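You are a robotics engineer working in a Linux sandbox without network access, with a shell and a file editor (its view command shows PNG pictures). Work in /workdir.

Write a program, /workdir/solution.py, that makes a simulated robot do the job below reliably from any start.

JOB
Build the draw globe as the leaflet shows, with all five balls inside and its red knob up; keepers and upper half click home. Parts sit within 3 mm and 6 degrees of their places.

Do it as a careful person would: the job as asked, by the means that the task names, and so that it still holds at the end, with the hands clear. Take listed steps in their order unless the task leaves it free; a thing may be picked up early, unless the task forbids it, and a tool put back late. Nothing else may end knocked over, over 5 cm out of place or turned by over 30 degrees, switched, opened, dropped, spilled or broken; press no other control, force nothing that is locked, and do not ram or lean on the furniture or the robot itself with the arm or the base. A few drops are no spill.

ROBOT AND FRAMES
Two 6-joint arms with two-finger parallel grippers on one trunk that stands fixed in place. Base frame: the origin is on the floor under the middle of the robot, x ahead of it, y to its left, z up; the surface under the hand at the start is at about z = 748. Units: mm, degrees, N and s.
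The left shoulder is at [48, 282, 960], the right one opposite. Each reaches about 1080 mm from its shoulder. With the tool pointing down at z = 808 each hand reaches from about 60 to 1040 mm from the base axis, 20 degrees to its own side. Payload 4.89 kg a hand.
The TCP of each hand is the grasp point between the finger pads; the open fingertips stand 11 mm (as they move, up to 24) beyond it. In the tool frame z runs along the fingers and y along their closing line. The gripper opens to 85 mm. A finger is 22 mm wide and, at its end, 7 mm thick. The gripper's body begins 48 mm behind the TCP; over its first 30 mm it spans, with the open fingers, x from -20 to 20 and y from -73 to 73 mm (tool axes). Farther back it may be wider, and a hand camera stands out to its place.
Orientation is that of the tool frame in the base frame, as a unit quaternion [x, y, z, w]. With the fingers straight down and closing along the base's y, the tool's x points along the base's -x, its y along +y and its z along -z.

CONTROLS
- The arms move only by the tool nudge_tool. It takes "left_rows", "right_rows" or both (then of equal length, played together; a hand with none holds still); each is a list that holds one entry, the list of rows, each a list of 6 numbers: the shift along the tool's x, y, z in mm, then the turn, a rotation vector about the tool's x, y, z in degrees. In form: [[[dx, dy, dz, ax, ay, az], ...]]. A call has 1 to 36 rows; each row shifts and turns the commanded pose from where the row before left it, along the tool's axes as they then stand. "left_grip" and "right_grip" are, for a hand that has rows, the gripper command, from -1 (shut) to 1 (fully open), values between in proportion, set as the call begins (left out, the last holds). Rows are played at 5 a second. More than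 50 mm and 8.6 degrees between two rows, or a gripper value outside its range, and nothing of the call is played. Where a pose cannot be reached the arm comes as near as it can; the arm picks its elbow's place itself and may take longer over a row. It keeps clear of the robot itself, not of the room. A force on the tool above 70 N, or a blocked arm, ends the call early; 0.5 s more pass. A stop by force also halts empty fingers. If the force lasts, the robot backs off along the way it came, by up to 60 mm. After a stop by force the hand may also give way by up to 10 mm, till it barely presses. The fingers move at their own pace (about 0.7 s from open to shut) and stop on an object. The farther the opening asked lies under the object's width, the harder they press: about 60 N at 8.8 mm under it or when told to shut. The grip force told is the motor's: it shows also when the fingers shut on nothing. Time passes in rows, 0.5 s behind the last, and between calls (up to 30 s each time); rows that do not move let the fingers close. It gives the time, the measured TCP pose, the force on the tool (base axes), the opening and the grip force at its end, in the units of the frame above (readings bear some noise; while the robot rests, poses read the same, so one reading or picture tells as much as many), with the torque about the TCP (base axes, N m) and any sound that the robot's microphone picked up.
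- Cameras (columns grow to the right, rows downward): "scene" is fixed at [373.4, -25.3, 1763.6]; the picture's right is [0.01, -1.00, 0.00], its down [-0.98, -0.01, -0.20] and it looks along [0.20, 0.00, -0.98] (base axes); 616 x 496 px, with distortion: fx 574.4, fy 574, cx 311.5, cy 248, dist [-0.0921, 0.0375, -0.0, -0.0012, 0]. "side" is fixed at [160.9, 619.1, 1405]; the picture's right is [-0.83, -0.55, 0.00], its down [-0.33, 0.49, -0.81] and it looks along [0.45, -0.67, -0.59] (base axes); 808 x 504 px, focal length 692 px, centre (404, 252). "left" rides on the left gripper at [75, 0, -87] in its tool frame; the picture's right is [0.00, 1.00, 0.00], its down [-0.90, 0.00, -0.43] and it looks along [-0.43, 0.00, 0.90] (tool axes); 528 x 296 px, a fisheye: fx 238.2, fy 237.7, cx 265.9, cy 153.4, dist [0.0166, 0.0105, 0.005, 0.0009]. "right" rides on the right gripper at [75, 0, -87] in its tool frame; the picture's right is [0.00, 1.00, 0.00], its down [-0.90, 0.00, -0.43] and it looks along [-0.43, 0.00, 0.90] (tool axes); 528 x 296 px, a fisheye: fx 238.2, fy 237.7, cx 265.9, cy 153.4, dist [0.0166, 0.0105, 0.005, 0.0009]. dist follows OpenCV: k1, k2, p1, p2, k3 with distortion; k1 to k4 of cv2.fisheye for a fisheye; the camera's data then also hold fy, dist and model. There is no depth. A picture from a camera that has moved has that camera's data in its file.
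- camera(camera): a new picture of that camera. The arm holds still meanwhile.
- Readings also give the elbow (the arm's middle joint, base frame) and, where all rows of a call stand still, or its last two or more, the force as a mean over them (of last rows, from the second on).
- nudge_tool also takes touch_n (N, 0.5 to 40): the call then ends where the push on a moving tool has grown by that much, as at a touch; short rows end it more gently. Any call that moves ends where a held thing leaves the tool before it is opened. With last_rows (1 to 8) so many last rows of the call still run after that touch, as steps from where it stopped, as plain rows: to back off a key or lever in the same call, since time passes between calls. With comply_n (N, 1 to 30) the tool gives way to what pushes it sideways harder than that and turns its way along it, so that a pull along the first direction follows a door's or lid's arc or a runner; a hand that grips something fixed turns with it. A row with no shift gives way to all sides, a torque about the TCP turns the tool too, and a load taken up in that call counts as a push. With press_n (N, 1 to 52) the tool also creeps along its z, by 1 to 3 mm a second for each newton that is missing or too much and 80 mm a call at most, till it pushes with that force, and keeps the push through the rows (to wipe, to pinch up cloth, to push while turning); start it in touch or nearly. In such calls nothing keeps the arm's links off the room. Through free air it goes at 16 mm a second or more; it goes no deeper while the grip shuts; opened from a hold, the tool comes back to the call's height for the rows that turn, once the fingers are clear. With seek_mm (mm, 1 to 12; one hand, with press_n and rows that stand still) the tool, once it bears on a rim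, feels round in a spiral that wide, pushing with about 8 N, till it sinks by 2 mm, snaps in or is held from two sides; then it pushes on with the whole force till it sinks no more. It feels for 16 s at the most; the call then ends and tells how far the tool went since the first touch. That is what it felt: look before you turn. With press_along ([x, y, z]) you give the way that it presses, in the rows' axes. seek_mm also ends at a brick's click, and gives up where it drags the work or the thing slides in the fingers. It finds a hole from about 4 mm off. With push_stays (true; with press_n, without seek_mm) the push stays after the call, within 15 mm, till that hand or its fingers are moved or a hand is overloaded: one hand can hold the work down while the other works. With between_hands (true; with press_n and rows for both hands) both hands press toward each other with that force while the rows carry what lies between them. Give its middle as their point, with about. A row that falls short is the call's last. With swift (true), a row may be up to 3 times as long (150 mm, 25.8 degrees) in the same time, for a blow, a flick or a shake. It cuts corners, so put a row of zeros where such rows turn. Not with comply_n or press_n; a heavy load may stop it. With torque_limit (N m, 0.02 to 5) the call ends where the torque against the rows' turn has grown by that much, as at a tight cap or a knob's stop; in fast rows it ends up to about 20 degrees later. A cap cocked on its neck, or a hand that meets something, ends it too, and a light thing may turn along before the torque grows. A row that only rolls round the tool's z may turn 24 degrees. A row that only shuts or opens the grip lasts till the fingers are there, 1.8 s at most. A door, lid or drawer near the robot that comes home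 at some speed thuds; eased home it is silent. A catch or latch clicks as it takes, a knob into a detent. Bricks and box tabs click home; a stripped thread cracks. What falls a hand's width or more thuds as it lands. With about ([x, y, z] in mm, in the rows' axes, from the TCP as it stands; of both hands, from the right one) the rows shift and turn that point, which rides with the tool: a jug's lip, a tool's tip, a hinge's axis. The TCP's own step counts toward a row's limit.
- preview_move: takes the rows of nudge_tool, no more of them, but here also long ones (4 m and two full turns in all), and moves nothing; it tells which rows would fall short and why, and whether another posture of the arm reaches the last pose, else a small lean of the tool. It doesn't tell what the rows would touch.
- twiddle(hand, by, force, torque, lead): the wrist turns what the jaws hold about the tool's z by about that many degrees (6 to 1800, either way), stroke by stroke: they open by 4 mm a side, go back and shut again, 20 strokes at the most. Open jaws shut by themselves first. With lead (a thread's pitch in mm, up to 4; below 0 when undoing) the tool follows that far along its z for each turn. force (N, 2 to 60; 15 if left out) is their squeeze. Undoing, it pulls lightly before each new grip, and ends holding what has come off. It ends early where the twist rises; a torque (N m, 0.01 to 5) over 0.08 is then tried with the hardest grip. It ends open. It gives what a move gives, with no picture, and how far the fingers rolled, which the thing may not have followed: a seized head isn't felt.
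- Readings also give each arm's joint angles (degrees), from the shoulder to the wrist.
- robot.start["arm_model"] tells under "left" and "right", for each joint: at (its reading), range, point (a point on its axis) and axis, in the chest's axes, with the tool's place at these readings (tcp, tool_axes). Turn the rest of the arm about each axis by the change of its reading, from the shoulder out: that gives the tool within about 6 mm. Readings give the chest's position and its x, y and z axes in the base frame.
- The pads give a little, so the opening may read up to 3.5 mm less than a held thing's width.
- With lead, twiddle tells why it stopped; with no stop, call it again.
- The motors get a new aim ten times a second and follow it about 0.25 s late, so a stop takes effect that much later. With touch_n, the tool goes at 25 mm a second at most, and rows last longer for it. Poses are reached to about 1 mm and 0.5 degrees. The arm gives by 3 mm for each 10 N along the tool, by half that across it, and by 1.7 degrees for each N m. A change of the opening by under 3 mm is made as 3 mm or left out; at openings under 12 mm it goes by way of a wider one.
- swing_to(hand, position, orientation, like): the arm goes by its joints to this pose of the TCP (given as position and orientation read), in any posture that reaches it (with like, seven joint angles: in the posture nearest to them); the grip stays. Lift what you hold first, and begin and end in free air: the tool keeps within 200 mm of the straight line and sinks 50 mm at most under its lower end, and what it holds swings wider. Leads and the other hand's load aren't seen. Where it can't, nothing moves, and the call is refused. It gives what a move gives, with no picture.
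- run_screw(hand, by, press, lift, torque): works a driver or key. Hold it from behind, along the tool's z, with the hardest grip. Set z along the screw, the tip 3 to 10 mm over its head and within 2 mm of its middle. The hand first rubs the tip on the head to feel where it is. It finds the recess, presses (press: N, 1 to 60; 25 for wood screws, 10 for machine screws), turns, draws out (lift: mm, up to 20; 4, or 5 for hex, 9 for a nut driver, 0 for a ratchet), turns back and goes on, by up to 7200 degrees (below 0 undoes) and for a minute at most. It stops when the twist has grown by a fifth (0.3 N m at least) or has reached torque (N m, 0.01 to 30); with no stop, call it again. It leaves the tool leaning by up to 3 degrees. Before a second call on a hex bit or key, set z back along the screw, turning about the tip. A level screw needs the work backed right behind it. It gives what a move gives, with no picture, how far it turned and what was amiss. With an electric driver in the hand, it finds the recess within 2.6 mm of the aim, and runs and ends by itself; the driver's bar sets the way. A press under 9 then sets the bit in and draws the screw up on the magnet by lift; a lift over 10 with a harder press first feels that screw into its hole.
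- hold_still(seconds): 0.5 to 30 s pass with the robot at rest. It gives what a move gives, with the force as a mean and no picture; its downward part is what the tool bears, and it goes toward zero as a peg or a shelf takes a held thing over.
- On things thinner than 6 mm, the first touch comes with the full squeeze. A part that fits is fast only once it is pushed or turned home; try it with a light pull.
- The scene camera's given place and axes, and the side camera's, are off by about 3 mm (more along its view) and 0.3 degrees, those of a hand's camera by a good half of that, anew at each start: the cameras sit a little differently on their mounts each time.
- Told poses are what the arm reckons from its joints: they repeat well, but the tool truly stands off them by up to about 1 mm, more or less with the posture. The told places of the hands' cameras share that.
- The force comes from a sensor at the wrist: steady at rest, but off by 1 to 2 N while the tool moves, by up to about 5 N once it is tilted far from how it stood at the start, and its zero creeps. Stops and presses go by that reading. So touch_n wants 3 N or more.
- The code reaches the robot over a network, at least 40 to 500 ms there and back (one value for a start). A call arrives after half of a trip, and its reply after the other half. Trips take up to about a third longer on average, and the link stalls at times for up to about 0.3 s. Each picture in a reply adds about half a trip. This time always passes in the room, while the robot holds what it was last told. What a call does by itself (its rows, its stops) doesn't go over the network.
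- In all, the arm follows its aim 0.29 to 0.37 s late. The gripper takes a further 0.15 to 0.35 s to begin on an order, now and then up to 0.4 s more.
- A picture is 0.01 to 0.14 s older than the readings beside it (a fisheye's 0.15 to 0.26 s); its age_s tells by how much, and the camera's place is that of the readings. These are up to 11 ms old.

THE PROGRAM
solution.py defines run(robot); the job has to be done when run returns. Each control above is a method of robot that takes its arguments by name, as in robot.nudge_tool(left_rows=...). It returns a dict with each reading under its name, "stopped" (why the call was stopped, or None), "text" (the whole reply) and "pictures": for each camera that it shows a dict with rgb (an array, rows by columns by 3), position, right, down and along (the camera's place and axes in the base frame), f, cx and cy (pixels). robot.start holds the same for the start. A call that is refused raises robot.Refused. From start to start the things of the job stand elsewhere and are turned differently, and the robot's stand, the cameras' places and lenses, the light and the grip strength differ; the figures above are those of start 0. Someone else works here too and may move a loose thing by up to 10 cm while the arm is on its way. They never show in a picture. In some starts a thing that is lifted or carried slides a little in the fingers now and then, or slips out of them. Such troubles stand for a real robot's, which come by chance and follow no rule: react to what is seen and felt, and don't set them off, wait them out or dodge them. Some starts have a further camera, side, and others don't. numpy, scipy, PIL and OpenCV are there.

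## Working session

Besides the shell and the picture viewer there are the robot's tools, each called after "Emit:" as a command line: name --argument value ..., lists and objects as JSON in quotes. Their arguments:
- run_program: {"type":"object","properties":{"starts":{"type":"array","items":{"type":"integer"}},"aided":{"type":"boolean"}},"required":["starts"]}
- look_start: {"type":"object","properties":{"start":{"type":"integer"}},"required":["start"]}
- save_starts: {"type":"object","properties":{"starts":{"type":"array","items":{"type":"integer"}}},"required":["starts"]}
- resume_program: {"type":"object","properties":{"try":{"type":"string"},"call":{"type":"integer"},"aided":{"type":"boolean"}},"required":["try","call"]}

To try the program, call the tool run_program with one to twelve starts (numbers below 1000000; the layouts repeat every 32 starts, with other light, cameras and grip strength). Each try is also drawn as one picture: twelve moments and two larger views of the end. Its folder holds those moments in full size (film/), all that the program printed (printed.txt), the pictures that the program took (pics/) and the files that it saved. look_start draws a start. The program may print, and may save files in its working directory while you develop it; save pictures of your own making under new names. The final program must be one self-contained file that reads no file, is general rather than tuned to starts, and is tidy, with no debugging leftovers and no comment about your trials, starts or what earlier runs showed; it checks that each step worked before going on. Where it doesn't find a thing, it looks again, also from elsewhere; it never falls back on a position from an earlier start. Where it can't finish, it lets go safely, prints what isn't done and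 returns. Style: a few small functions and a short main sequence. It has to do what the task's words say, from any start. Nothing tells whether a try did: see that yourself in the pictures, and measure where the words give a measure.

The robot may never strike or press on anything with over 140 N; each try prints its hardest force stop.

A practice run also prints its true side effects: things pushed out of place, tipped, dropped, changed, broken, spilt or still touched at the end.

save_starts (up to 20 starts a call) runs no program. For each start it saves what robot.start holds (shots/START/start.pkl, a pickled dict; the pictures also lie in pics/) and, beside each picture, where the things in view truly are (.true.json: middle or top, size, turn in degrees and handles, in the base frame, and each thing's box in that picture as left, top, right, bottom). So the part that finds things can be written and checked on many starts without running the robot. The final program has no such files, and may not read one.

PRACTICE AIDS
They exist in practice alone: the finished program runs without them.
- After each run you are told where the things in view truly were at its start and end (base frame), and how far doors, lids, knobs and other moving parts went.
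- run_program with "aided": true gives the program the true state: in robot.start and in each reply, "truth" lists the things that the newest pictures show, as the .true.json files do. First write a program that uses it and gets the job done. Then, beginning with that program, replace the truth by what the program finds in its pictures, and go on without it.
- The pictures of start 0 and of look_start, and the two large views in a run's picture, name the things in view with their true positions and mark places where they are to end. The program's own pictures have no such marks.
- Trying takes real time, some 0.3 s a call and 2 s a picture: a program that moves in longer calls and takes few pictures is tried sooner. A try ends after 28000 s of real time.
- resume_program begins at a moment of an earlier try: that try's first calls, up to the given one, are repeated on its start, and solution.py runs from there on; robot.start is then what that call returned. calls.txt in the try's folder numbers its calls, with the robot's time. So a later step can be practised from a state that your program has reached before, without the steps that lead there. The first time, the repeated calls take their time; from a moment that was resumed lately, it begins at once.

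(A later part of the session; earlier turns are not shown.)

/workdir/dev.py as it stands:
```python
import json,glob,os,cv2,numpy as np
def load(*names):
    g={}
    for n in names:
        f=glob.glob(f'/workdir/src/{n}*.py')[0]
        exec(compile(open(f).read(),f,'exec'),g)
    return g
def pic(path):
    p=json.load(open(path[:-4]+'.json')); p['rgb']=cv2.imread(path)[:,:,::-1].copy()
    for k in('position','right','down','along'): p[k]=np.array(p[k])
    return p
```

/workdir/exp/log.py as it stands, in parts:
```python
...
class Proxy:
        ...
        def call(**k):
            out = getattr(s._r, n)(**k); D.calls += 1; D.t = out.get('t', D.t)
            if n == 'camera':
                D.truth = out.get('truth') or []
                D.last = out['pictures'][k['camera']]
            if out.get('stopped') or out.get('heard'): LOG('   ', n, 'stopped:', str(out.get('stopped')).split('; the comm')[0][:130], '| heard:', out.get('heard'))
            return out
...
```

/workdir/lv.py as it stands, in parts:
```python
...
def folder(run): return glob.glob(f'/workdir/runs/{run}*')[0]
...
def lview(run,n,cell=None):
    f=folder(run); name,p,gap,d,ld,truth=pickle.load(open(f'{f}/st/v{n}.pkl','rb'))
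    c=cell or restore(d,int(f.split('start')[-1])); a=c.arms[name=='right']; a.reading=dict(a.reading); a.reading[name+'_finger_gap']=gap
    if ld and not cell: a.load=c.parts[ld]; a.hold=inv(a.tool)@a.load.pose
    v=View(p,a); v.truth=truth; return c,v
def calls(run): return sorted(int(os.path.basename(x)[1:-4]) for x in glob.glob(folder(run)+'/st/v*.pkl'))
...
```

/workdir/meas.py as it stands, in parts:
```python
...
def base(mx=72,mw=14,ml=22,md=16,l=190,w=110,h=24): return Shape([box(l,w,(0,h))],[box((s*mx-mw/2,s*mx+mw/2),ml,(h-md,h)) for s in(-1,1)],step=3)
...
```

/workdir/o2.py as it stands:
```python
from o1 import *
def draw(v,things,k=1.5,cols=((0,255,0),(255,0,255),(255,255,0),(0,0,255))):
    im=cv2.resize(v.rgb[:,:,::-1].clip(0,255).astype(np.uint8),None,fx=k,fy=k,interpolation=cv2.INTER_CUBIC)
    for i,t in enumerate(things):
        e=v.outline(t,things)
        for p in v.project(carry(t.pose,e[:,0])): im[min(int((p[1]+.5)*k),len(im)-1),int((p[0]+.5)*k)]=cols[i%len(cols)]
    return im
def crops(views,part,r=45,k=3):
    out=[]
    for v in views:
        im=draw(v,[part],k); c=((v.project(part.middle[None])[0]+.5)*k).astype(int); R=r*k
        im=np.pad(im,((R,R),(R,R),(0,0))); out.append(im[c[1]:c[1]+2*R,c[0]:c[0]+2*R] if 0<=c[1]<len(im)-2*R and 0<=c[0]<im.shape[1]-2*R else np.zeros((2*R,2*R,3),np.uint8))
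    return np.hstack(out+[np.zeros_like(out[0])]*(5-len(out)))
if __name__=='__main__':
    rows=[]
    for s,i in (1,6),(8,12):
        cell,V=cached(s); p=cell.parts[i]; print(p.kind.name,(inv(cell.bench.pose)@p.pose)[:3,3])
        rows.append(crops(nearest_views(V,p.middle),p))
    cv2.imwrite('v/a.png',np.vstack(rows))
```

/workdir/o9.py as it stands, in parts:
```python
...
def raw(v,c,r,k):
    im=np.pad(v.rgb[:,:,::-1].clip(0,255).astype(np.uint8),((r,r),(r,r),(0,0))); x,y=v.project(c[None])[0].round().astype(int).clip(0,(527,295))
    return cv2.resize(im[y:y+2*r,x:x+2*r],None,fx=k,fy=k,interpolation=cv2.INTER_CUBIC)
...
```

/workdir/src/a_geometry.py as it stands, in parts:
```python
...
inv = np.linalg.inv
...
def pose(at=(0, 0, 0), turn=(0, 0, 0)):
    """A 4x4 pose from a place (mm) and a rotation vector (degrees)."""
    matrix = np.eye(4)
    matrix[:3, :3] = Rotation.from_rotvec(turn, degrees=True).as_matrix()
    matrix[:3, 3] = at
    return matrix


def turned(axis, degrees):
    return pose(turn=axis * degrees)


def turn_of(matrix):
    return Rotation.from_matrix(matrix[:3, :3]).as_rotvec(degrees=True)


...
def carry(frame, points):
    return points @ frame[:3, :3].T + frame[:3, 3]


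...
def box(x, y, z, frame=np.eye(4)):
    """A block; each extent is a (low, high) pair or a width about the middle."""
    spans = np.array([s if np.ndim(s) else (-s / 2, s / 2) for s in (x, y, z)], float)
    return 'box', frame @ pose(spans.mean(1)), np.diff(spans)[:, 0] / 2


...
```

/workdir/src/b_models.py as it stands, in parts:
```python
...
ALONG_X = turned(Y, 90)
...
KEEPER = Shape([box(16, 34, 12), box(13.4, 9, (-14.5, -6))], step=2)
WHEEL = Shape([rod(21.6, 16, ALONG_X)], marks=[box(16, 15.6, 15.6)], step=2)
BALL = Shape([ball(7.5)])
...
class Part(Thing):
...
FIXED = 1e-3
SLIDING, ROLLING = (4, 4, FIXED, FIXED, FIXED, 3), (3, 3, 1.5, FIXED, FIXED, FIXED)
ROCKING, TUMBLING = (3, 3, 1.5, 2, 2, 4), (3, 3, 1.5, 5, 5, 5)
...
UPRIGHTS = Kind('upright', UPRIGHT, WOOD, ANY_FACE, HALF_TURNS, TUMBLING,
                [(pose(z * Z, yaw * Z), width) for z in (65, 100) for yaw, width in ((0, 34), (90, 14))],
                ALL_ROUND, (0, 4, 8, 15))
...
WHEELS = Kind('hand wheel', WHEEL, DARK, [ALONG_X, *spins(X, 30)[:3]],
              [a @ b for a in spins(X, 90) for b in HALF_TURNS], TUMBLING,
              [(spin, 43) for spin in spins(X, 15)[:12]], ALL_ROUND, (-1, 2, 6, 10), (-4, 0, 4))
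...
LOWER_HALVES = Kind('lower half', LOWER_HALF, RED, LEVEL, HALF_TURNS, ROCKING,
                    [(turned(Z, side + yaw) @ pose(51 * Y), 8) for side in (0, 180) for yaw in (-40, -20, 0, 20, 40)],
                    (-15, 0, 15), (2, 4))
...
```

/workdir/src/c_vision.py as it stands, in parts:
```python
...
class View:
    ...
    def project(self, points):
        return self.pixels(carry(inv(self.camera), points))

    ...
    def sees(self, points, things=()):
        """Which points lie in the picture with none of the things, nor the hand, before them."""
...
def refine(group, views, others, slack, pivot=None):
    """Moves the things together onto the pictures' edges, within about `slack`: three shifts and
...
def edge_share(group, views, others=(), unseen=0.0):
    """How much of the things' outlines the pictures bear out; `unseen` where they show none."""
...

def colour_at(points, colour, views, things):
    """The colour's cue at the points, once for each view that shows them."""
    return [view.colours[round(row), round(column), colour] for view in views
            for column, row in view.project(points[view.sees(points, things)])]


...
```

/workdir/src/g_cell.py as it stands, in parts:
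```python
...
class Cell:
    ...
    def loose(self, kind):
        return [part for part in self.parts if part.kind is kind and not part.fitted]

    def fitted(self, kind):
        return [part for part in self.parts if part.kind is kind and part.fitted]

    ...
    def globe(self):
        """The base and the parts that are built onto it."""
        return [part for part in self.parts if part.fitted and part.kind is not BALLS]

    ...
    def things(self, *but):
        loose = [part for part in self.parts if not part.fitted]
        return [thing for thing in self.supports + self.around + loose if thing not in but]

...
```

```bash
cd /workdir; cat sl.sh lv.py common.py par.sh; ls runs | tail -20; ls shots | tr '\n' ' '
```

```text
#!/bin/bash
# sl.sh RUN from to : short log between calls
awk -v a=${2:-0} -v b=${3:-99999} '{n=substr($1,2)+0; if ($1 !~ /^\[/) n=last; last=n; if (n>=a && n<=b) print}' /workdir/runs/$1*/log.txt | sed -E 's/ [0-9]+s\]/]/; s/nudge_tool stopped: stopped in row [0-9]+ \((left|right) hand\): the force on the tool changed by as much as was asked/touch/; s/ \| heard: None//; s/nudge_tool stopped: None//; s/  +/ /g; s/\[ /[/g' | cut -c1-${W:-170}
"""lv.py RUN call[:x,y,r] ... : overlays the logged state on logged views -> v/a.png"""
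from o2 import *
def restore(d,s):
    robot=types.SimpleNamespace(start=common.start(s%32)); cell=Cell(robot); K={k.name:k for k in [*KIT,BASES]}
    if d['bench'] is not None:
        cell.bench=Part(BENCHES,d['bench']); cell.bench.doubt=1; cell.table.pose=d['bench']
    cell.around=[Thing(sh,w,db) for sh,w,db in zip((SHIRTS,OTHER_KIT,LEAFLET),d['around'],(4,3,4))]
    cell.parts=[Part(K[n],w) for n,w,f in d['parts']]; cell.base=cell.parts[0] if cell.parts else None
    for p,(n,w,f) in zip(cell.parts,d['parts']): p.fitted,p.doubt=f,1 if f else p.doubt
    for a,(m,o,b,t) in zip(cell.arms,d['arms']): a.mount,a.offset,a.bias,a.tool=m,o,b,t
    return cell
def folder(run): return glob.glob(f'/workdir/runs/{run}*')[0]
def lstate(run,n):
    f=folder(run); return restore(pickle.load(open(f'{f}/st/{n}.pkl','rb')),int(f.split('start')[-1]))
def lview(run,n,cell=None):
    f=folder(run); name,p,gap,d,ld,truth=pickle.load(open(f'{f}/st/v{n}.pkl','rb'))
    c=cell or restore(d,int(f.split('start')[-1])); a=c.arms[name=='right']; a.reading=dict(a.reading); a.reading[name+'_finger_gap']=gap
    if ld and not cell: a.load=c.parts[ld]; a.hold=inv(a.tool)@a.load.pose
    v=View(p,a); v.truth=truth; return c,v
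def calls(run): return sorted(int(os.path.basename(x)[1:-4]) for x in glob.glob(folder(run)+'/st/v*.pkl'))
if __name__=='__main__':
    ims=[]
    for a in sys.argv[2:]:
        n,_,z=a.partition(':'); cell,v=lview(sys.argv[1],int(n))
        if z:
            x,y,r=map(int,z.split(',')); k=220/r; im=np.pad(draw(v,cell.parts,k),((440,440),(440,440),(0,0))); im=im[int(y*k)+440-185:int(y*k)+440+185,int(x*k)+440-330:int(x*k)+440+330]
        else: im=draw(v,cell.parts,1.25)
        ims.append(cv2.putText(im.copy(),n,(30,30),0,.8,(0,255,255),2))
    ims+=[np.zeros_like(ims[0])]*(len(ims)%2)
    cv2.imwrite('v/a.png',np.vstack([np.hstack(ims[i:i+2]) for i in range(0,len(ims),2)]))
import json,pickle,cv2,numpy as np
def truth(s):
    T={}
    for c in ['scene','left','right','side']:
        for t in json.load(open(f'/workdir/shots/{s}/pics/000_{c}.true.json'))['things']:
            T[(t['name'],tuple(t['centre']))]=t
    return [T[k] for k in sorted(T)]
def start(s): return pickle.load(open(f'/workdir/shots/{s}/start.pkl','rb'))
def bench_truth(s):
    T=truth(s); lo=[t for t in T if t['name']=='lower globe half'][0]
    fix={15:(640,80,0),18:(590,-20,0),30:(690,30,0)}
    if s%32 in fix: return fix[s%32]
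    x,y=lo['centre'][:2]
    return (x-65,y-208,0) if lo['yaw']<0 else (x+65,y+208,180)
#!/bin/bash
# par.sh script args... : splits args over two processes
s=$1; shift; a=(); b=(); i=0
for x in "$@"; do if (( i++ % 2 )); then b+=($x); else a+=($x); fi; done
export OMP_NUM_THREADS=1 OPENBLAS_NUM_THREADS=1
python $s ${a[@]} > /tmp/par_a.txt 2>&1 &
python $s ${b[@]} > /tmp/par_b.txt 2>&1
wait; cat /tmp/par_a.txt /tmp/par_b.txt
015_start9
016_start1
016_start14
016_start15
016_start16
016_start17
016_start21
016_start24
016_start27
016_start3
016_start5
016_start8
016_start9
017_start5
018_start0
018_start17
018_start21
018_start5
018_start7
018_start9
0 1 10 11 12 13 14 15 16 17 18 19 2 20 21 22 23 24 25 26 27 28 29 3 30 31 4 5 6 7 8 9 
```

View /workdir/start0/pics/000_scene.png

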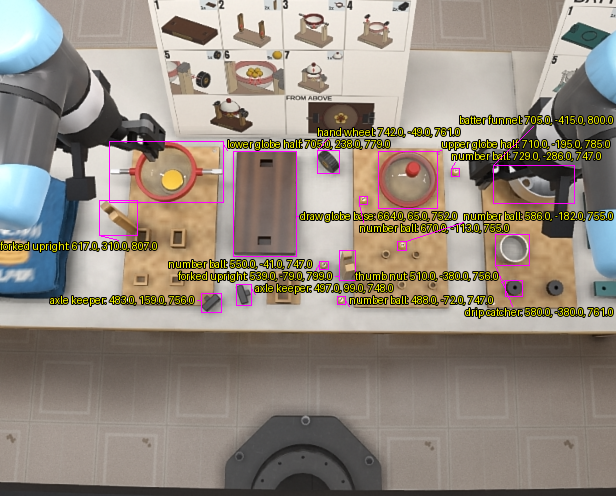

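```bash
cd /workdir; grep -n "== hand wheel" runs/018_start17/log.txt | head; n=$(grep "== hand wheel" runs/018_start17/log.txt | head -1 | sed -E 's/\[([0-9]+).*/\1/'); ./sl.sh 018_start17 $((n-30)) $((n+75)) | grep -v "like " | tail -32; echo; grep -n -B6 -A3 "slipped" runs/018_start0/log.txt | cut -c1-220 | head -30; ls runs/018_start0; grep -n -B3 -A2 "left the tool" runs/018_start{0,9}/calls.txt | cut -c1-260 | head -30
```

```text
83:[186 477s] == hand wheel (real 819s cpu 106s)
[179] press 15 moved [0.4 -0.1 -0.7] F [0.0 0.3 14.9] clicked False
[180] | heard: snap
[180] press 25 moved [0.1 -0.2 -1.2] F [-1.7 0.9 23.8] clicked True
[186] globe kee[73.8 -0.2 130.2 1.1 -0.1 -179.9] base moved [0.1 0.0 0.0 -0.0 0.0 -0.1]
[186] == hand wheel (real 819s cpu 106s)
[192] pick left cost 4.1 tilt 45/45 w 43 at [-160.2 70.4 8.0] up [-1.0 0.0 -0.0]
[195] there True hand wheel edge 0.60 err[-1.0 0.3 0.0] tilt 90/90 yaw -179/89.0
[200] held gap 42.4
[202] there True hand wheel edge 0.53 err[0.2 0.4 0.4] tilt 180/180 yaw -7/173.0
[202] hold change [0.0 0.0 0.0 -0.0 0.0 -0.0]
[202] sighted 0.63 [-0.3 0.0 1.4] err[0.2 0.4 0.4] tilt 180/180 yaw -7/173.0
[204] short -0.5 F [1.2 0.1 -4.6]
[210] globe kee[73.5 -0.2 130.2 2.6 -0.1 -179.9] base moved [-0.5 -0.2 0.0 0.0 -0.0 0.2]
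[210] == ball (real 894s cpu 111s)
[217] pick right cost 4.4 tilt 0/0 w 15 at [-111.3 -349.8 7.5] up [0.0 0.0 1.0]
[220] there True ball edge 0.74 err[-0.3 0.2 0.5] tilt 0/135 yaw 60/-36.0
[225] held gap 14.8
[227] there True ball edge 0.53 err[-0.4 0.2 -0.5] tilt 0/135 yaw 0/-96.0
[227] hold change [0.0 0.0 0.0 -0.0 0.0 -0.0]
[227] sighted 0.62 [0.1 0.3 -0.8] err[-0.4 0.2 -0.5] tilt 0/135 yaw 0/-96.0
[229] short -2.5 F [0.3 0.8 0.6]
[231] == ball (real 953s cpu 114s)
[237] pick right cost 1.8 tilt 0/0 w 15 at [-125.3 -210.8 23.5] up [0.0 0.0 1.0]
[240] there True ball edge 0.44 err[-1.0 0.3 1.5] tilt 0/17 yaw 47/-14.0
[245] held gap 14.8
[247] there True ball edge 0.54 err[-1.1 0.3 1.4] tilt 0/17 yaw 90/28.0
[247] hold change [0.0 0.0 0.0 -0.0 0.0 -0.0]
[247] sighted 0.62 [0.1 -0.1 -0.7] err[-1.1 0.3 1.4] tilt 0/17 yaw 90/28.0
[249] short -2.5 F [0.8 -0.1 -0.6]
[251] == ball (real 1016s cpu 120s)
[257] pick right cost 1.8 tilt 0/0 w 15 at [-69.8 -184.3 23.5] up [-0.0 0.0 1.0]
[260] there True ball edge 0.48 err[-1.1 0.4 1.5] tilt 0/33 yaw -174/-6.0

124-[265 675s] == ball (real 1063s cpu 131s)
125-[271 694s]     like relocate ball 0.90 err[-2.1 -1.8  0.5] tilt 0/0 yaw -69/-175.0
126-[271 694s]   pick right cost 2.7 tilt 15/15 w 15 at [  89.3 -316.0    7.5] up [ 0.0 -0.0  1.0]
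127-[275 728s]     there True ball edge 0.63 err[-2.2 -1.9  0.5] tilt 0/0 yaw -69/-175.0
128-[280 735s]   held gap 14.8
129-[281 737s]     nudge_tool stopped: stopped in row 7 (right hand): the held thing left the tool | heard: thud
130:[281 737s] !! TROUBLE it slipped out of the fingers in ['fit_one', 'lay_down', 'go', 'play']
131-[283 742s] == ball (real 1160s cpu 161s)
132-[289 754s]     like relocate ball 0.04 err[ 80.7 182.6  -3.6] tilt 0/167 yaw -0/111.0
133-[289 754s] !! TROUBLE it is not where it was in ['build', 'g', 'fit_one', 'inspect']
calls.txt
film
film.png
log.txt
pics
printed.txt
solution.py
st
```

```bash
cd /workdir; cat o2.py o1.py o9.py; cat p1.py
```

```text
from o1 import *
def draw(v,things,k=1.5,cols=((0,255,0),(255,0,255),(255,255,0),(0,0,255))):
    im=cv2.resize(v.rgb[:,:,::-1].clip(0,255).astype(np.uint8),None,fx=k,fy=k,interpolation=cv2.INTER_CUBIC)
    for i,t in enumerate(things):
        e=v.outline(t,things)
        for p in v.project(carry(t.pose,e[:,0])): im[min(int((p[1]+.5)*k),len(im)-1),int((p[0]+.5)*k)]=cols[i%len(cols)]
    return im
def crops(views,part,r=45,k=3):
    out=[]
    for v in views:
        im=draw(v,[part],k); c=((v.project(part.middle[None])[0]+.5)*k).astype(int); R=r*k
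        im=np.pad(im,((R,R),(R,R),(0,0))); out.append(im[c[1]:c[1]+2*R,c[0]:c[0]+2*R] if 0<=c[1]<len(im)-2*R and 0<=c[0]<im.shape[1]-2*R else np.zeros((2*R,2*R,3),np.uint8))
    return np.hstack(out+[np.zeros_like(out[0])]*(5-len(out)))
if __name__=='__main__':
    rows=[]
    for s,i in (1,6),(8,12):
        cell,V=cached(s); p=cell.parts[i]; print(p.kind.name,(inv(cell.bench.pose)@p.pose)[:3,3])
        rows.append(crops(nearest_views(V,p.middle),p))
    cv2.imwrite('v/a.png',np.vstack(rows))
"""offline: saved survey sets -> bench, base, stock; caches the cell's poses in /tmp/cell{s}.pkl"""
from dev import *; from sv import *; import sys,time,types
g=load('a_','b_','c_','d_','e_','f_','g_','h_'); globals().update(g)
np.set_printoptions(precision=2,suppress=True,linewidth=220)
NAME={'base':'draw globe base','upright':'forked upright','keeper':'axle keeper','hand wheel':'hand wheel','ball':'number ball','lower half':'lower globe half','upper half':'upper globe half'}
def terr(s,p,off):
    c=p.middle; T=[t for t in common.truth(s) if t['name']==NAME[p.kind.name]]
    t=min(T,key=lambda t:length(t['centre']-c)); tilt=np.degrees(np.arccos(p.pose[2,2].clip(-1,1)))
    if p.kind is WHEELS: tilt=np.degrees(np.arcsin(abs(p.pose[2,0].clip(-1,1))))
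    return c-off-t['centre'],tilt-t['tilt'],t
def make(s):
    robot=types.SimpleNamespace(start=common.start(s)); cell=Cell(robot)
    A={a.name:a for a in cell.arms}
    return cell,[View(p,A[n]) for t,n,p,gap in log(s)]
def setup(s):
    cell,V=make(s); it=iter(V[:2]*3)
    for a in cell.arms: a.shift=a.move=lambda *a,**k:True; a.look=lambda:next(it)
    t0=time.time(); find_bench(cell); t1=time.time()
    g['survey']=lambda cell:print('SURVEY AGAIN') or []
    find_base(cell,V); t2=time.time(); take_stock(cell,V); t3=time.time()
    off=cell.bench.pose[:3,3]-[*common.bench_truth(s)[:2],740]
    bt=[t for t in common.truth(s) if t['name']=='draw globe base'][0]
    print(s,f'{t1-t0:.0f} {t2-t1:.0f} {t3-t2:.0f}s off',off,'base yaw err',((turn_of(cell.base.pose)[2]-bt['yaw']+180)%360-180).round(1),'lead',round(plate_side(cell.base,V,cell.things()),2))
    out=[]
    for p in cell.parts:
        d,dt,t=terr(s,p,off); bad=length(d[:2])>4 or abs(dt)>8 and p.kind is not BALLS
        out.append(f"{p.kind.name[:3]} {likeness(p,nearest_views(V,p.middle),cell.things())*100:.0f}"+(f" BAD{d.round(0)}{dt:.0f}" if bad else ''))
    print('    ',' | '.join(out))
    pickle.dump(dict(bench=cell.bench.pose,around=[t.pose for t in cell.around],parts=[(p.kind.name,p.pose) for p in cell.parts],arms=[(a.mount,a.offset) for a in cell.arms]),open(f'/tmp/cell{s}.pkl','wb'))
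def cached(s):
    cell,V=make(s); d=pickle.load(open(f'/tmp/cell{s}.pkl','rb')); K={k.name:k for k in [*KIT,BASES]}
    cell.bench=Part(BENCHES,d['bench']); cell.bench.doubt=1; cell.table.pose=d['bench']
    cell.around=[Thing(sh,w,db) for sh,w,db in zip((SHIRTS,OTHER_KIT,LEAFLET),d['around'],(4,3,4))]
    cell.parts=[Part(K[n],w) for n,w in d['parts']]; cell.base=cell.parts[0]; cell.base.fitted=True; cell.base.doubt=1
    for a,(m,o) in zip(cell.arms,d['arms']): a.mount,a.offset=m,o
    return cell,V
if __name__=='__main__':
    for s in map(int,sys.argv[1:]) if sys.argv[1:] else SETS: setup(s)
from lv import *
def raw(v,c,r,k):
    im=np.pad(v.rgb[:,:,::-1].clip(0,255).astype(np.uint8),((r,r),(r,r),(0,0))); x,y=v.project(c[None])[0].round().astype(int).clip(0,(527,295))
    return cv2.resize(im[y:y+2*r,x:x+2*r],None,fx=k,fy=k,interpolation=cv2.INTER_CUBIC)
if __name__=='__main__':
  rows=[]
  for a in sys.argv[4:]:
    run,C=a.split(':'); C=list(map(int,C.split(','))); row=[]
    for n in C:
        cell,v=lview(run,n); p=min([p for p in cell.parts if p.kind.name.startswith(sys.argv[1])],key=lambda p:length(p.middle-v.tool[:3,3]))
        row.append(raw(v,p.middle,int(sys.argv[2]),int(sys.argv[3])))
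    rows.append(np.hstack(row))
  cv2.imwrite('v/a.png',np.vstack(rows))
from lv import *
import re
def inhand(run):
    for l in open(folder(run)+'/log.txt'):
        m=re.match(r'\[(\d+) .*hold change',l)
        if m: yield int(m[1])
def share(thing,v,others,mode):
    e=v.outline(thing,others)
    if not len(e): return 0
    w=v.nearest_edges(*v.edge_normals(inv(v.camera)@thing.pose,e),.8 if mode!=2 else 1.2)[1]
    if mode==0: return w.sum()/(len(w)+10)
    c=np.abs(e[:,1]).argmax(1); n=np.bincount(c,minlength=3); k=np.minimum(1,15/np.maximum(n,1))[c]
    return (w*k).sum()/(k.sum()+5)
if __name__=='__main__':
  for run in sys.argv[1:]:
    for n in inhand(run):
        cell,v=lview(run,n); p=v.arm.load; th=cell.things(p)
        if p.kind is BALLS: continue
        down=-way_in(v.tool); piv=v.tool@pose(15*Z); R=[]
        for d in range(-24,31,3):
            s=Part(p.kind,pose(d*down)@p.pose); refine([s],[v],th,(1.5,.2,1.5,.3,2.5,.3),piv)
            R.append(((s.middle-p.middle)@down,turn_of(inv(v.tool)@s.pose@inv(p.pose)@v.tool)[1],*[share(s,v,th,m) for m in (0,1,2)]))
        R=np.array(R); out=[]
        for m in 0,1,2:
            near=np.abs(R[:,0])<2; b=R[near][R[near,2+m].argmax()] if near.any() else np.zeros(5); f=R[~near][R[~near,2+m].argmax()]
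            out.append(f'{share(p,v,th,m):.2f} {b[2+m]:.2f}({b[0]:.1f},{b[1]:.0f}) far {f[2+m]:.2f}({f[0]:.0f},{f[1]:.0f})')
        print(run[-3:],n,p.kind.name[:3],' | '.join(out),flush=True)
```

```bash
cd /workdir; cat > tr.py <<'E'
"""tr.py RUN call... : logged truth in the base's frame"""
import pickle,sys,glob,numpy as np
np.set_printoptions(precision=1,suppress=True,linewidth=200)
f=glob.glob(f'/workdir/runs/{sys.argv[1]}*')[0]; C=sorted(int(x.split('/v')[-1][:-4]) for x in glob.glob(f+'/st/v*.pkl'))
B=None
for n in C:
    T=pickle.load(open(f'{f}/st/v{n}.pkl','rb'))[5]
    B=([t for t in T if t['name']=='draw globe base'] or [B])[0]
    if str(n) not in sys.argv[2:] and not(n==C[-1] and len(sys.argv)==2): continue
    a=np.radians(B['yaw']); R=np.array([[np.cos(a),np.sin(a),0],[-np.sin(a),np.cos(a),0],[0,0,1]]); o=np.array([*B['centre'][:2],740])
    print(n,'base',B['centre'],B['yaw'],*[f"{t['name'].split()[-1 if 'half' not in t['name'] else 0][:3]}{R@(t['centre']-o)}t{t.get('tilt')}" for t in T if t is not B and np.hypot(*(t['centre']-o)[:2])<110])
E
python tr.py 018_start17 186 202 210 227; python tr.py 018_start5; python tr.py 018_start21; python - <<'E'
import pickle
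T=pickle.load(open('/workdir/runs/018_start17/st/v210.pkl','rb'))[5]
print([t for t in T if 'wheel' in t['name'] or 'lower' in t['name']])
E
sed -n 278,283p runs/018_start0/calls.txt | cut -c1-200
```

```text
186 base [667.0, -8.0, 752.0] 173.0 upr[-72.6   0.2  65. ]t0 upr[73.6 -0.  65. ]t0 low[ 0.  0. 85.]t0 kee[ 74.5   0.1 127. ]t0 kee[-72.6   0.2 127. ]t0
202 base [667.0, -8.0, 752.0] 173.0 upr[-72.6   0.2  65. ]t0 upr[73.6 -0.  65. ]t0 low[ 0.  0. 85.]t0 kee[ 74.5   0.1 127. ]t0 kee[-72.6   0.2 127. ]t0
210 base [667.0, -8.0, 752.0] 173.0 upr[-74.5  -0.1  65. ]t2 upr[73.6 -0.  65. ]t0 low[-4.  -0.5 86. ]t0 whe[ 90.8  -0.9 110. ]t180 kee[ 73.6  -0.  127. ]t0 kee[-76.5  -0.3 127. ]t2
227 base [667.0, -8.0, 752.0] 173.0 upr[-74.5  -0.1  65. ]t2 upr[73.6 -0.  65. ]t0 low[-4.  -0.5 86. ]t0 bal[ -3.8  -1.5 123. ]t135 whe[ 90.8  -0.9 110. ]t180 kee[ 73.6  -0.  127. ]t0 kee[-76.5  -0.3 127. ]t2
354 base [690.0, -69.0, 752.0] -90.0 upr[-73.   1.  65.]t0 upr[73. -0. 65.]t0 low[ 0.  1. 85.]t1 bal[-12.  -6.  73.]t118 bal[ 0. 15. 73.]t84 bal[ 0.  1. 79.]t28 bal[  6. -11.  73.]t79 bal[13.  2. 73.]t73 whe[ 93.  -0. 110.]t91 kee[-73.   1. 127.]t0 kee[ 73.  -0. 127.]t0 upp[  0.   0. 148.]t1
353 base [689.0, -17.0, 752.0] -90.0 upr[-73.   1.  65.]t0 upr[73. -0. 65.]t0 low[ 0.  1. 85.]t1 bal[  7. -11.  73.]t88 bal[ 7. -2. 85.]t56 bal[-2.  2. 73.]t69 bal[13.  6. 73.]t106 bal[-16.   7.  76.]t112 whe[ 91.  -0. 110.]t1 kee[ 73.  -0. 127.]t0 kee[-73.   1. 127.]t0 upp[  0.   0. 148.]t1
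[{'name': 'lower globe half', 'centre': [671.0, -8.0, 826.0], 'size': [200.0, 108.0, 63.0], 'yaw': 173.0, 'tilt': 0, 'foot_top_z': [794.0, 858.0]}, {'name': 'hand wheel', 'centre': [577.0, 4.0, 850.0], 'size': [16.0, 43.0, 43.0], 'yaw': 173.0, 'tilt': 180, 'foot_top_z': [828.0, 871.0]}]
278 733.2 s nudge_tool
279 733.4 s camera
280 735.2 s nudge_tool
281 737.3 s nudge_tool
282 738.7 s nudge_tool
283 741.9 s nudge_tool
```

```bash
cd /workdir; ls runs/018_start5/st/ | tr '\n' ' ' | cut -c1-900; echo; grep -n "== upper" runs/018_start{5,17,21}/log.txt; python lv.py 018_start17 186:264,148,130 202 208:264,148,130 210:264,148,130
```

```text
115.pkl 141.pkl 168.pkl 201.pkl 226.pkl 247.pkl 267.pkl 288.pkl 309.pkl 329.pkl 40.pkl 65.pkl 91.pkl v100.pkl v104.pkl v107.pkl v11.pkl v113.pkl v115.pkl v117.pkl v119.pkl v121.pkl v124.pkl v128.pkl v13.pkl v131.pkl v139.pkl v141.pkl v144.pkl v146.pkl v148.pkl v15.pkl v151.pkl v153.pkl v155.pkl v158.pkl v162.pkl v17.pkl v171.pkl v173.pkl v175.pkl v178.pkl v182.pkl v185.pkl v19.pkl v199.pkl v201.pkl v204.pkl v206.pkl v208.pkl v21.pkl v211.pkl v215.pkl v218.pkl v224.pkl v226.pkl v229.pkl v23.pkl v231.pkl v233.pkl v236.pkl v240.pkl v243.pkl v249.pkl v251.pkl v253.pkl v256.pkl v26.pkl v260.pkl v263.pkl v270.pkl v272.pkl v274.pkl v277.pkl v28.pkl v281.pkl v284.pkl v291.pkl v293.pkl v295.pkl v298.pkl v3.pkl v30.pkl v302.pkl v305.pkl v311.pkl v313.pkl v315.pkl v318.pkl v32.pkl v322.pkl v325.pkl v331.pkl v333.pkl v335.pkl v338.pkl v34.pkl v342.pkl v345.pkl v352.pkl v354.pkl v36.pkl v38.pkl v40.p

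runs/018_start5/log.txt:144:[329 753s] == upper half (real 1244s cpu 138s)
runs/018_start17/log.txt:140:[313 766s] == upper half (real 1207s cpu 137s)
runs/018_start21/log.txt:145:[327 758s] == upper half (real 1193s cpu 118s)
```

View /workdir/v/a.png

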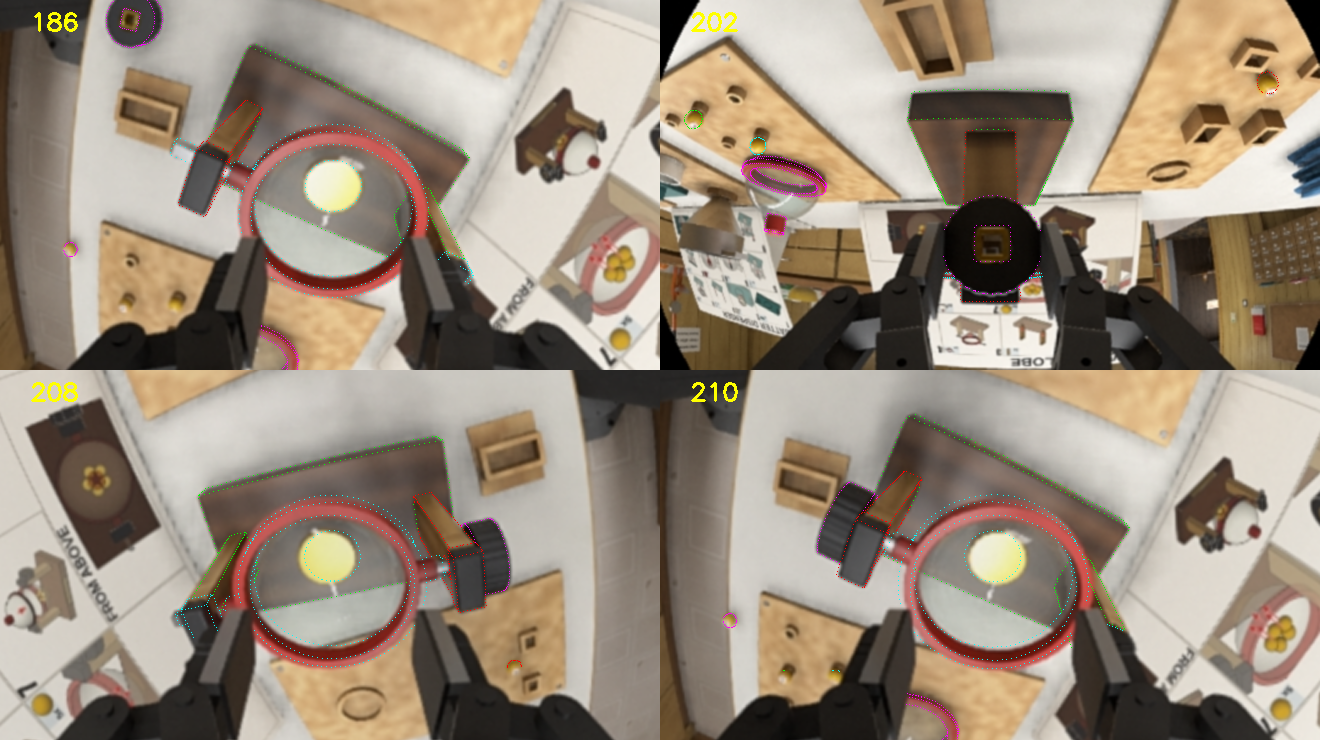

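```bash
cd /workdir; cat > p2.py <<'E'
from o9 import *
rows=[]
for run in '018_start5','018_start17','018_start21':
    C=[int(l[1:].split()[0]) for l in open(folder(run)+'/log.txt') if 'sighted' in l][-5:]; row=[]
    for n in C:
        cell,v=lview(run,n); row.append(raw(v,carry(cell.fitted(LOWER_HALVES)[0].pose,-35*Z),42,3))
    rows.append(np.hstack(row))
run='018_start9'; n=[int(l[1:].split()[0]) for l in open(folder(run)+'/log.txt') if '== hand' in l][0]; C=[c for c in calls(run) if c>n][:5]; print(C); row=[]
for n in C:
    cell,v=lview(run,n); row.append(raw(v,[p for p in cell.parts if p.kind is WHEELS][0].middle,42,3))
cv2.imwrite('v/a.png',np.vstack(rows+[np.hstack(row)]))
E
python p2.py; ./sl.sh 018_start0 240 275 | grep -v "like " | tail -8
```

```text
[246, 248, 250, 253, 257]
[259] held gap 14.8
[261] there True ball edge 0.58 err[-2.6 -2.3 0.4] tilt 0/0 yaw 60/78.0
[261] hold change [0.0 0.0 0.0 -0.0 -0.0 -0.0]
[261] sighted 0.50 [0.2 -0.5 -0.5] err[-2.6 -2.3 0.4] tilt 0/0 yaw 60/78.0
[263] short -2.5 F [0.0 0.5 1.1]
[265] == ball (real 1063s cpu 131s)
[271] pick right cost 2.7 tilt 15/15 w 15 at [89.3 -316.0 7.5] up [0.0 -0.0 1.0]
[275] there True ball edge 0.63 err[-2.2 -1.9 0.5] tilt 0/0 yaw -69/-175.0
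```

View /workdir/v/a.png

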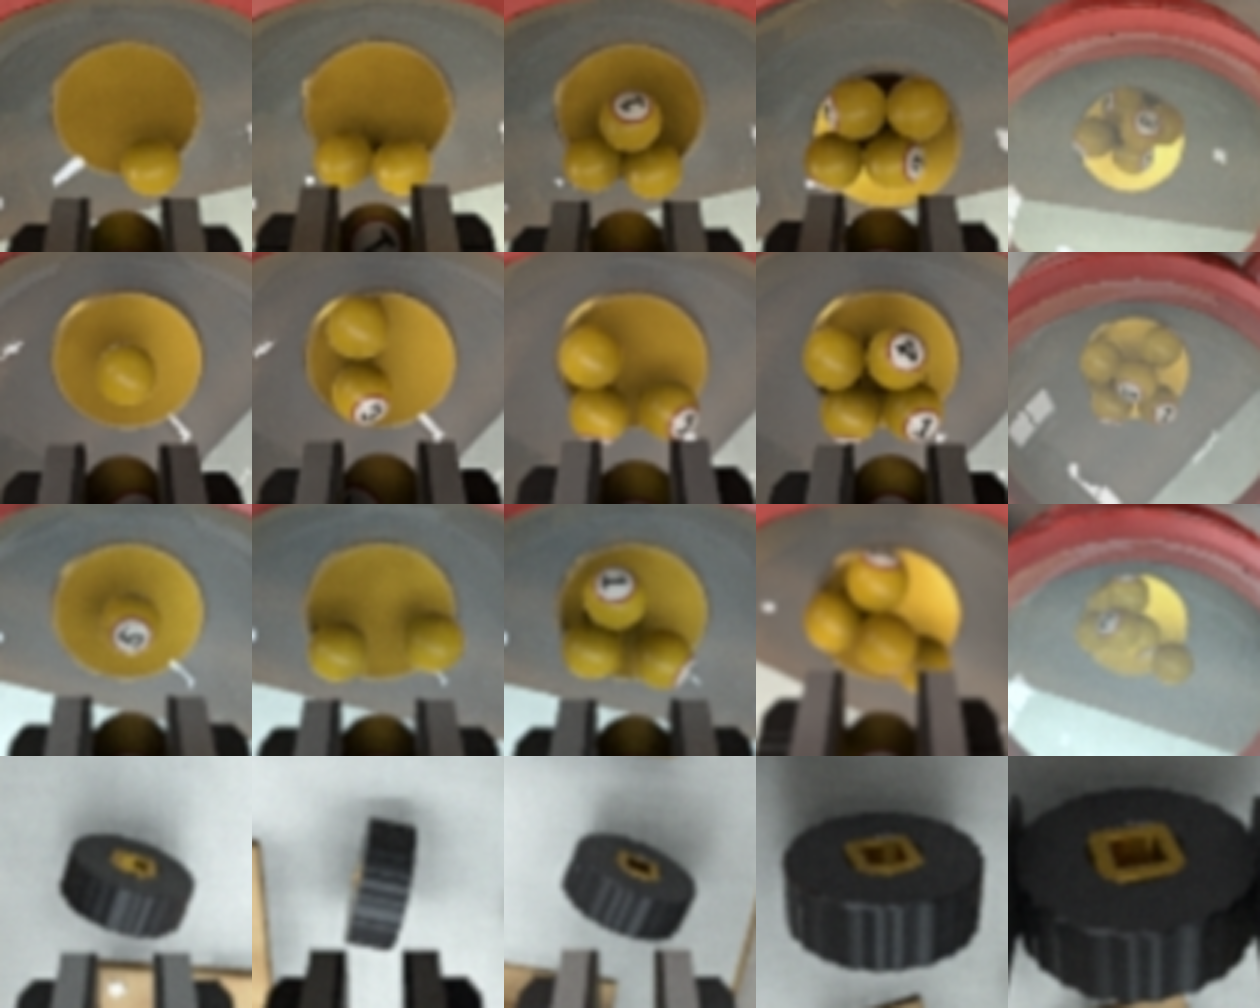

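```bash
cd /workdir
python - <<'E'
import re
p='src/c_vision.py'; s=open(p).read()
s=s.replace('''def colour_at(''','''def refit(part, starts, views, others, slack, pivot=None):
    """Refines the part from each of the starting poses; gives the pose that the edges bear out best."""
    trials = [Part(part.kind, start) for start in starts]
    others = [other for other in others if other is not part]
    for trial in trials:
        refine([trial], views, others, slack, pivot)
    return max(trials, key=lambda trial: edge_share([trial], views, others))


def colour_at(''',1)
s=s.replace("gives the pose that the edges bear out best.","gives the fit that the edges bear out best.")
open(p,'w').write(s)
p='src/b_models.py'; s=open(p).read()
s=s.replace("marks=[box(16, 15.6, 15.6)], step=2)","marks=[box(17, 15.6, 15.6), box(17, 9, 9)], step=2)")
open(p,'w').write(s)
E
cat > p3.py <<'E'
from lv import *
def roll(p): 
    up=p.pose[2,:3]; return np.degrees(np.arctan2(up[1],up[2]))%90 if abs(up[0])<.7 else turn_of(p.pose@inv(ALONG_X))[2]%90 if up[0]<0 else -1
for run in '018_start9','018_start5','018_start17','018_start21','018_start0':
    n=[int(l[1:].split()[0]) for l in open(folder(run)+'/log.txt') if '== hand' in l][0]; C=[c for c in calls(run) if c>n]
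    cell,_=lview(run,C[3]); V=[lview(run,c,cell)[1] for c in C[:3]]; p=cell.loose(WHEELS)[0]; th=cell.things(p)
    t=[t for t in V[0].truth if 'wheel' in t['name']][0]; out=[]
    for a in range(0,90,15):
        q=refit(p,[p.pose@turned(X,a)],V,th,TUMBLING); out.append(f'{roll(q):.0f}:{edge_share([q],V,th):.2f}')
    print(run,t['tilt'],t['yaw'],f'was {roll(p):.0f}',out)
for run,C in ('018_start17',(208,210)),('018_start5',(224,226)),('018_start21',None):
    if not C:
        n=[int(l[1:].split()[0]) for l in open(folder(run)+'/log.txt') if '== ball' in l][0]; C=[c for c in calls(run) if c<=n][-2:]
    cell,_=lview(run,C[1]); V=[lview(run,c,cell)[1] for c in C]; th=cell.things()
    refine([cell.base],V,th,SLIDING)
    for _ in range(2):
      for p in cell.globe[1:]:
        st=[p.pose@(turned(Y,d*.6) if p.kind is UPRIGHTS else pose(d*X)) for d in (-3.5,0,3.5)]
        p.pose=refit(p,st,V,th,(1.5,1,FIXED,.5,1,.5),pose(p.pose[:3,3])).pose
      print(run,*[f'{p.kind.name[:3]}{carry(inv(cell.base.pose),p.middle)[:2].round(1)}{edge_share([p],V,th):.2f}' for p in cell.globe[1:]])
    os.system(f'python tr.py {run} {C[1]}')
E
python p3.py
```

```text
210 base [667.0, -8.0, 752.0] 173.0 upr[-74.5  -0.1  65. ]t2 upr[73.6 -0.  65. ]t0 low[-4.  -0.5 86. ]t0 whe[ 90.8  -0.9 110. ]t180 kee[ 73.6  -0.  127. ]t0 kee[-76.5  -0.3 127. ]t2
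226 base [690.0, -69.0, 752.0] -90.0 upr[-73.   1.  65.]t0 upr[73. -0. 65.]t0 low[-1.  0. 85.]t1 whe[ 92.  -0. 110.]t89 kee[-73.   1. 127.]t0 kee[ 74.  -0. 127.]t0
226 base [689.0, -17.0, 752.0] -90.0 upr[-73.   1.  65.]t0 upr[73. -0. 65.]t0 low[ 1. -0. 85.]t0 whe[ 91.  -0. 110.]t0 kee[ 73.  -0. 127.]t0 kee[-73.   1. 127.]t0
018_start9 0 -103.0 was 61 ['61:0.61', '76:0.62', '2:0.64', '15:0.63', '30:0.62', '46:0.60']
018_start5 0 66.0 was 4 ['5:0.63', '19:0.64', '34:0.61', '50:0.60', '65:0.61', '80:0.63']
018_start17 90 89.0 was 89 ['89:0.70', '82:0.69', '70:0.65', '45:0.59', '19:0.64', '5:0.69']
018_start21 90 -139.0 was 51 ['50:0.68', '44:0.67', '31:0.62', '8:0.56', '73:0.59', '56:0.67']
018_start0 0 -46.0 was 90 ['89:0.59', '15:0.59', '29:0.58', '46:0.56', '59:0.57', '77:0.58']
018_start17 low[-4.1 -0.2]0.68 upr[73.2 -0.2]0.65 upr[-74.5   0.5]0.61 han[91.  -0.6]0.64 kee[-77.2   0.2]0.39 kee[73.3 -0.1]0.42
018_start17 low[-4.1 -0.1]0.68 upr[73.2 -0.2]0.65 upr[-74.5   0.5]0.61 han[90.8 -0.6]0.65 kee[-77.3  -0.1]0.41 kee[73.4 -0.1]0.43
018_start5 low[-1.5  0.3]0.75 upr[73.9  0.4]0.53 upr[-72.7   0.5]0.55 han[91.2  0.4]0.70 kee[74.4  0.9]0.48 kee[-73.2   0.4]0.55
018_start5 low[-1.5  0.3]0.75 upr[73.1  0.2]0.55 upr[-72.9   0.5]0.57 han[91.1  0.4]0.72 kee[74.6  1. ]0.48 kee[-73.2   0.4]0.55
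018_start21 low[0.7 0. ]0.73 upr[-72.3   0.5]0.65 upr[72.3 -0.1]0.43 han[90.3  0. ]0.69 kee[74.2  0.6]0.40 kee[-72.9   0.6]0.54
018_start21 low[0.7 0.1]0.73 upr[-72.4   0.5]0.64 upr[73.4  0.3]0.46 han[90.2  0. ]0.70 kee[74.3  1. ]0.40 kee[-72.6   0.6]0.55
```

```bash
cd /workdir; cat > p3.py <<'E'
from lv import *
def roll(p): 
    up=p.pose[2,:3]; return np.degrees(np.arctan2(up[1],up[2]))%90 if abs(up[0])<.7 else turn_of(p.pose@inv(ALONG_X))[2]%90 if up[0]<0 else -1
def harm(w,views,things,face=8.6):
    angles=np.radians(np.arange(0,360,5)); tot=0
    for v,side in itertools.product(views,(-1,1)):
        ring=carry(w.pose,np.c_[np.full(72,side*face),9.3*np.cos(angles),9.3*np.sin(angles)])
        if v.sees(ring,things).all():
            rgb=cv2.remap(v.rgb,v.project(ring)[None].astype(np.float32),None,cv2.INTER_LINEAR)[0]
            tot-=np.mean((rgb[:,0]-rgb[:,2])*np.exp(4j*angles))
    return tot
for run in '018_start9','018_start5','018_start17','018_start21','018_start0':
    n=[int(l[1:].split()[0]) for l in open(folder(run)+'/log.txt') if '== hand' in l][0]; C=[c for c in calls(run) if c>n]
    cell,_=lview(run,C[3]); V=[lview(run,c,cell)[1] for c in C[:4]]; p=cell.loose(WHEELS)[0]; th=cell.things()
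    t=[t for t in V[0].truth if 'wheel' in t['name']][0]
    for face in 8.3,9:
        H=[harm(p,[v],th,face) for v in V]; H.append(sum(H[:3]))
        print(run,t['tilt'],t['yaw'],f'was {roll(p):.0f}',[f'{np.degrees(np.angle(h))/4:.0f}:{abs(h):.1f}' for h in H])
    c,v=lview(run,C[5])
    if v.arm.load: h=harm(v.arm.load,[v],c.things()); print('   hand',f'{np.degrees(np.angle(h))/4:.0f}:{abs(h):.1f}')
E
python p3.py; python lv.py 018_start9 246:264,140,50 248:264,140,50 250:264,140,50 253:264,190,50
```

```text
018_start9 0 -103.0 was 61 ['31:1.9', '10:2.5', '20:1.8', '26:2.0', '19:5.1']
018_start9 0 -103.0 was 61 ['28:1.7', '10:2.2', '18:1.8', '19:1.9', '18:5.0']
   hand 30:6.7
018_start5 0 66.0 was 4 ['-10:2.1', '24:1.5', '-6:2.9', '-9:3.1', '-4:4.3']
018_start5 0 66.0 was 4 ['-11:2.0', '27:1.2', '-6:2.5', '-18:1.8', '-5:3.6']
   hand -11:6.2
018_start17 90 89.0 was 89 ['7:6.6', '-1:10.8', '0:10.9', '-1:10.2', '1:27.6']
018_start17 90 89.0 was 89 ['7:6.3', '-2:10.8', '0:10.5', '-1:9.9', '1:26.9']
   hand -2:5.3
018_start21 90 -139.0 was 51 ['10:0.4', '2:8.9', '2:8.7', '5:6.5', '2:17.9']
018_start21 90 -139.0 was 51 ['9:0.1', '2:8.6', '2:8.5', '6:5.8', '2:17.1']
   hand 3:2.2
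018_start0 0 -46.0 was 90 ['20:1.9', '16:0.5', '-10:2.3', '1:4.6', '5:2.5']
018_start0 0 -46.0 was 90 ['22:1.7', '18:0.8', '-11:2.2', '1:3.7', '6:2.0']
   hand 0:6.9
```

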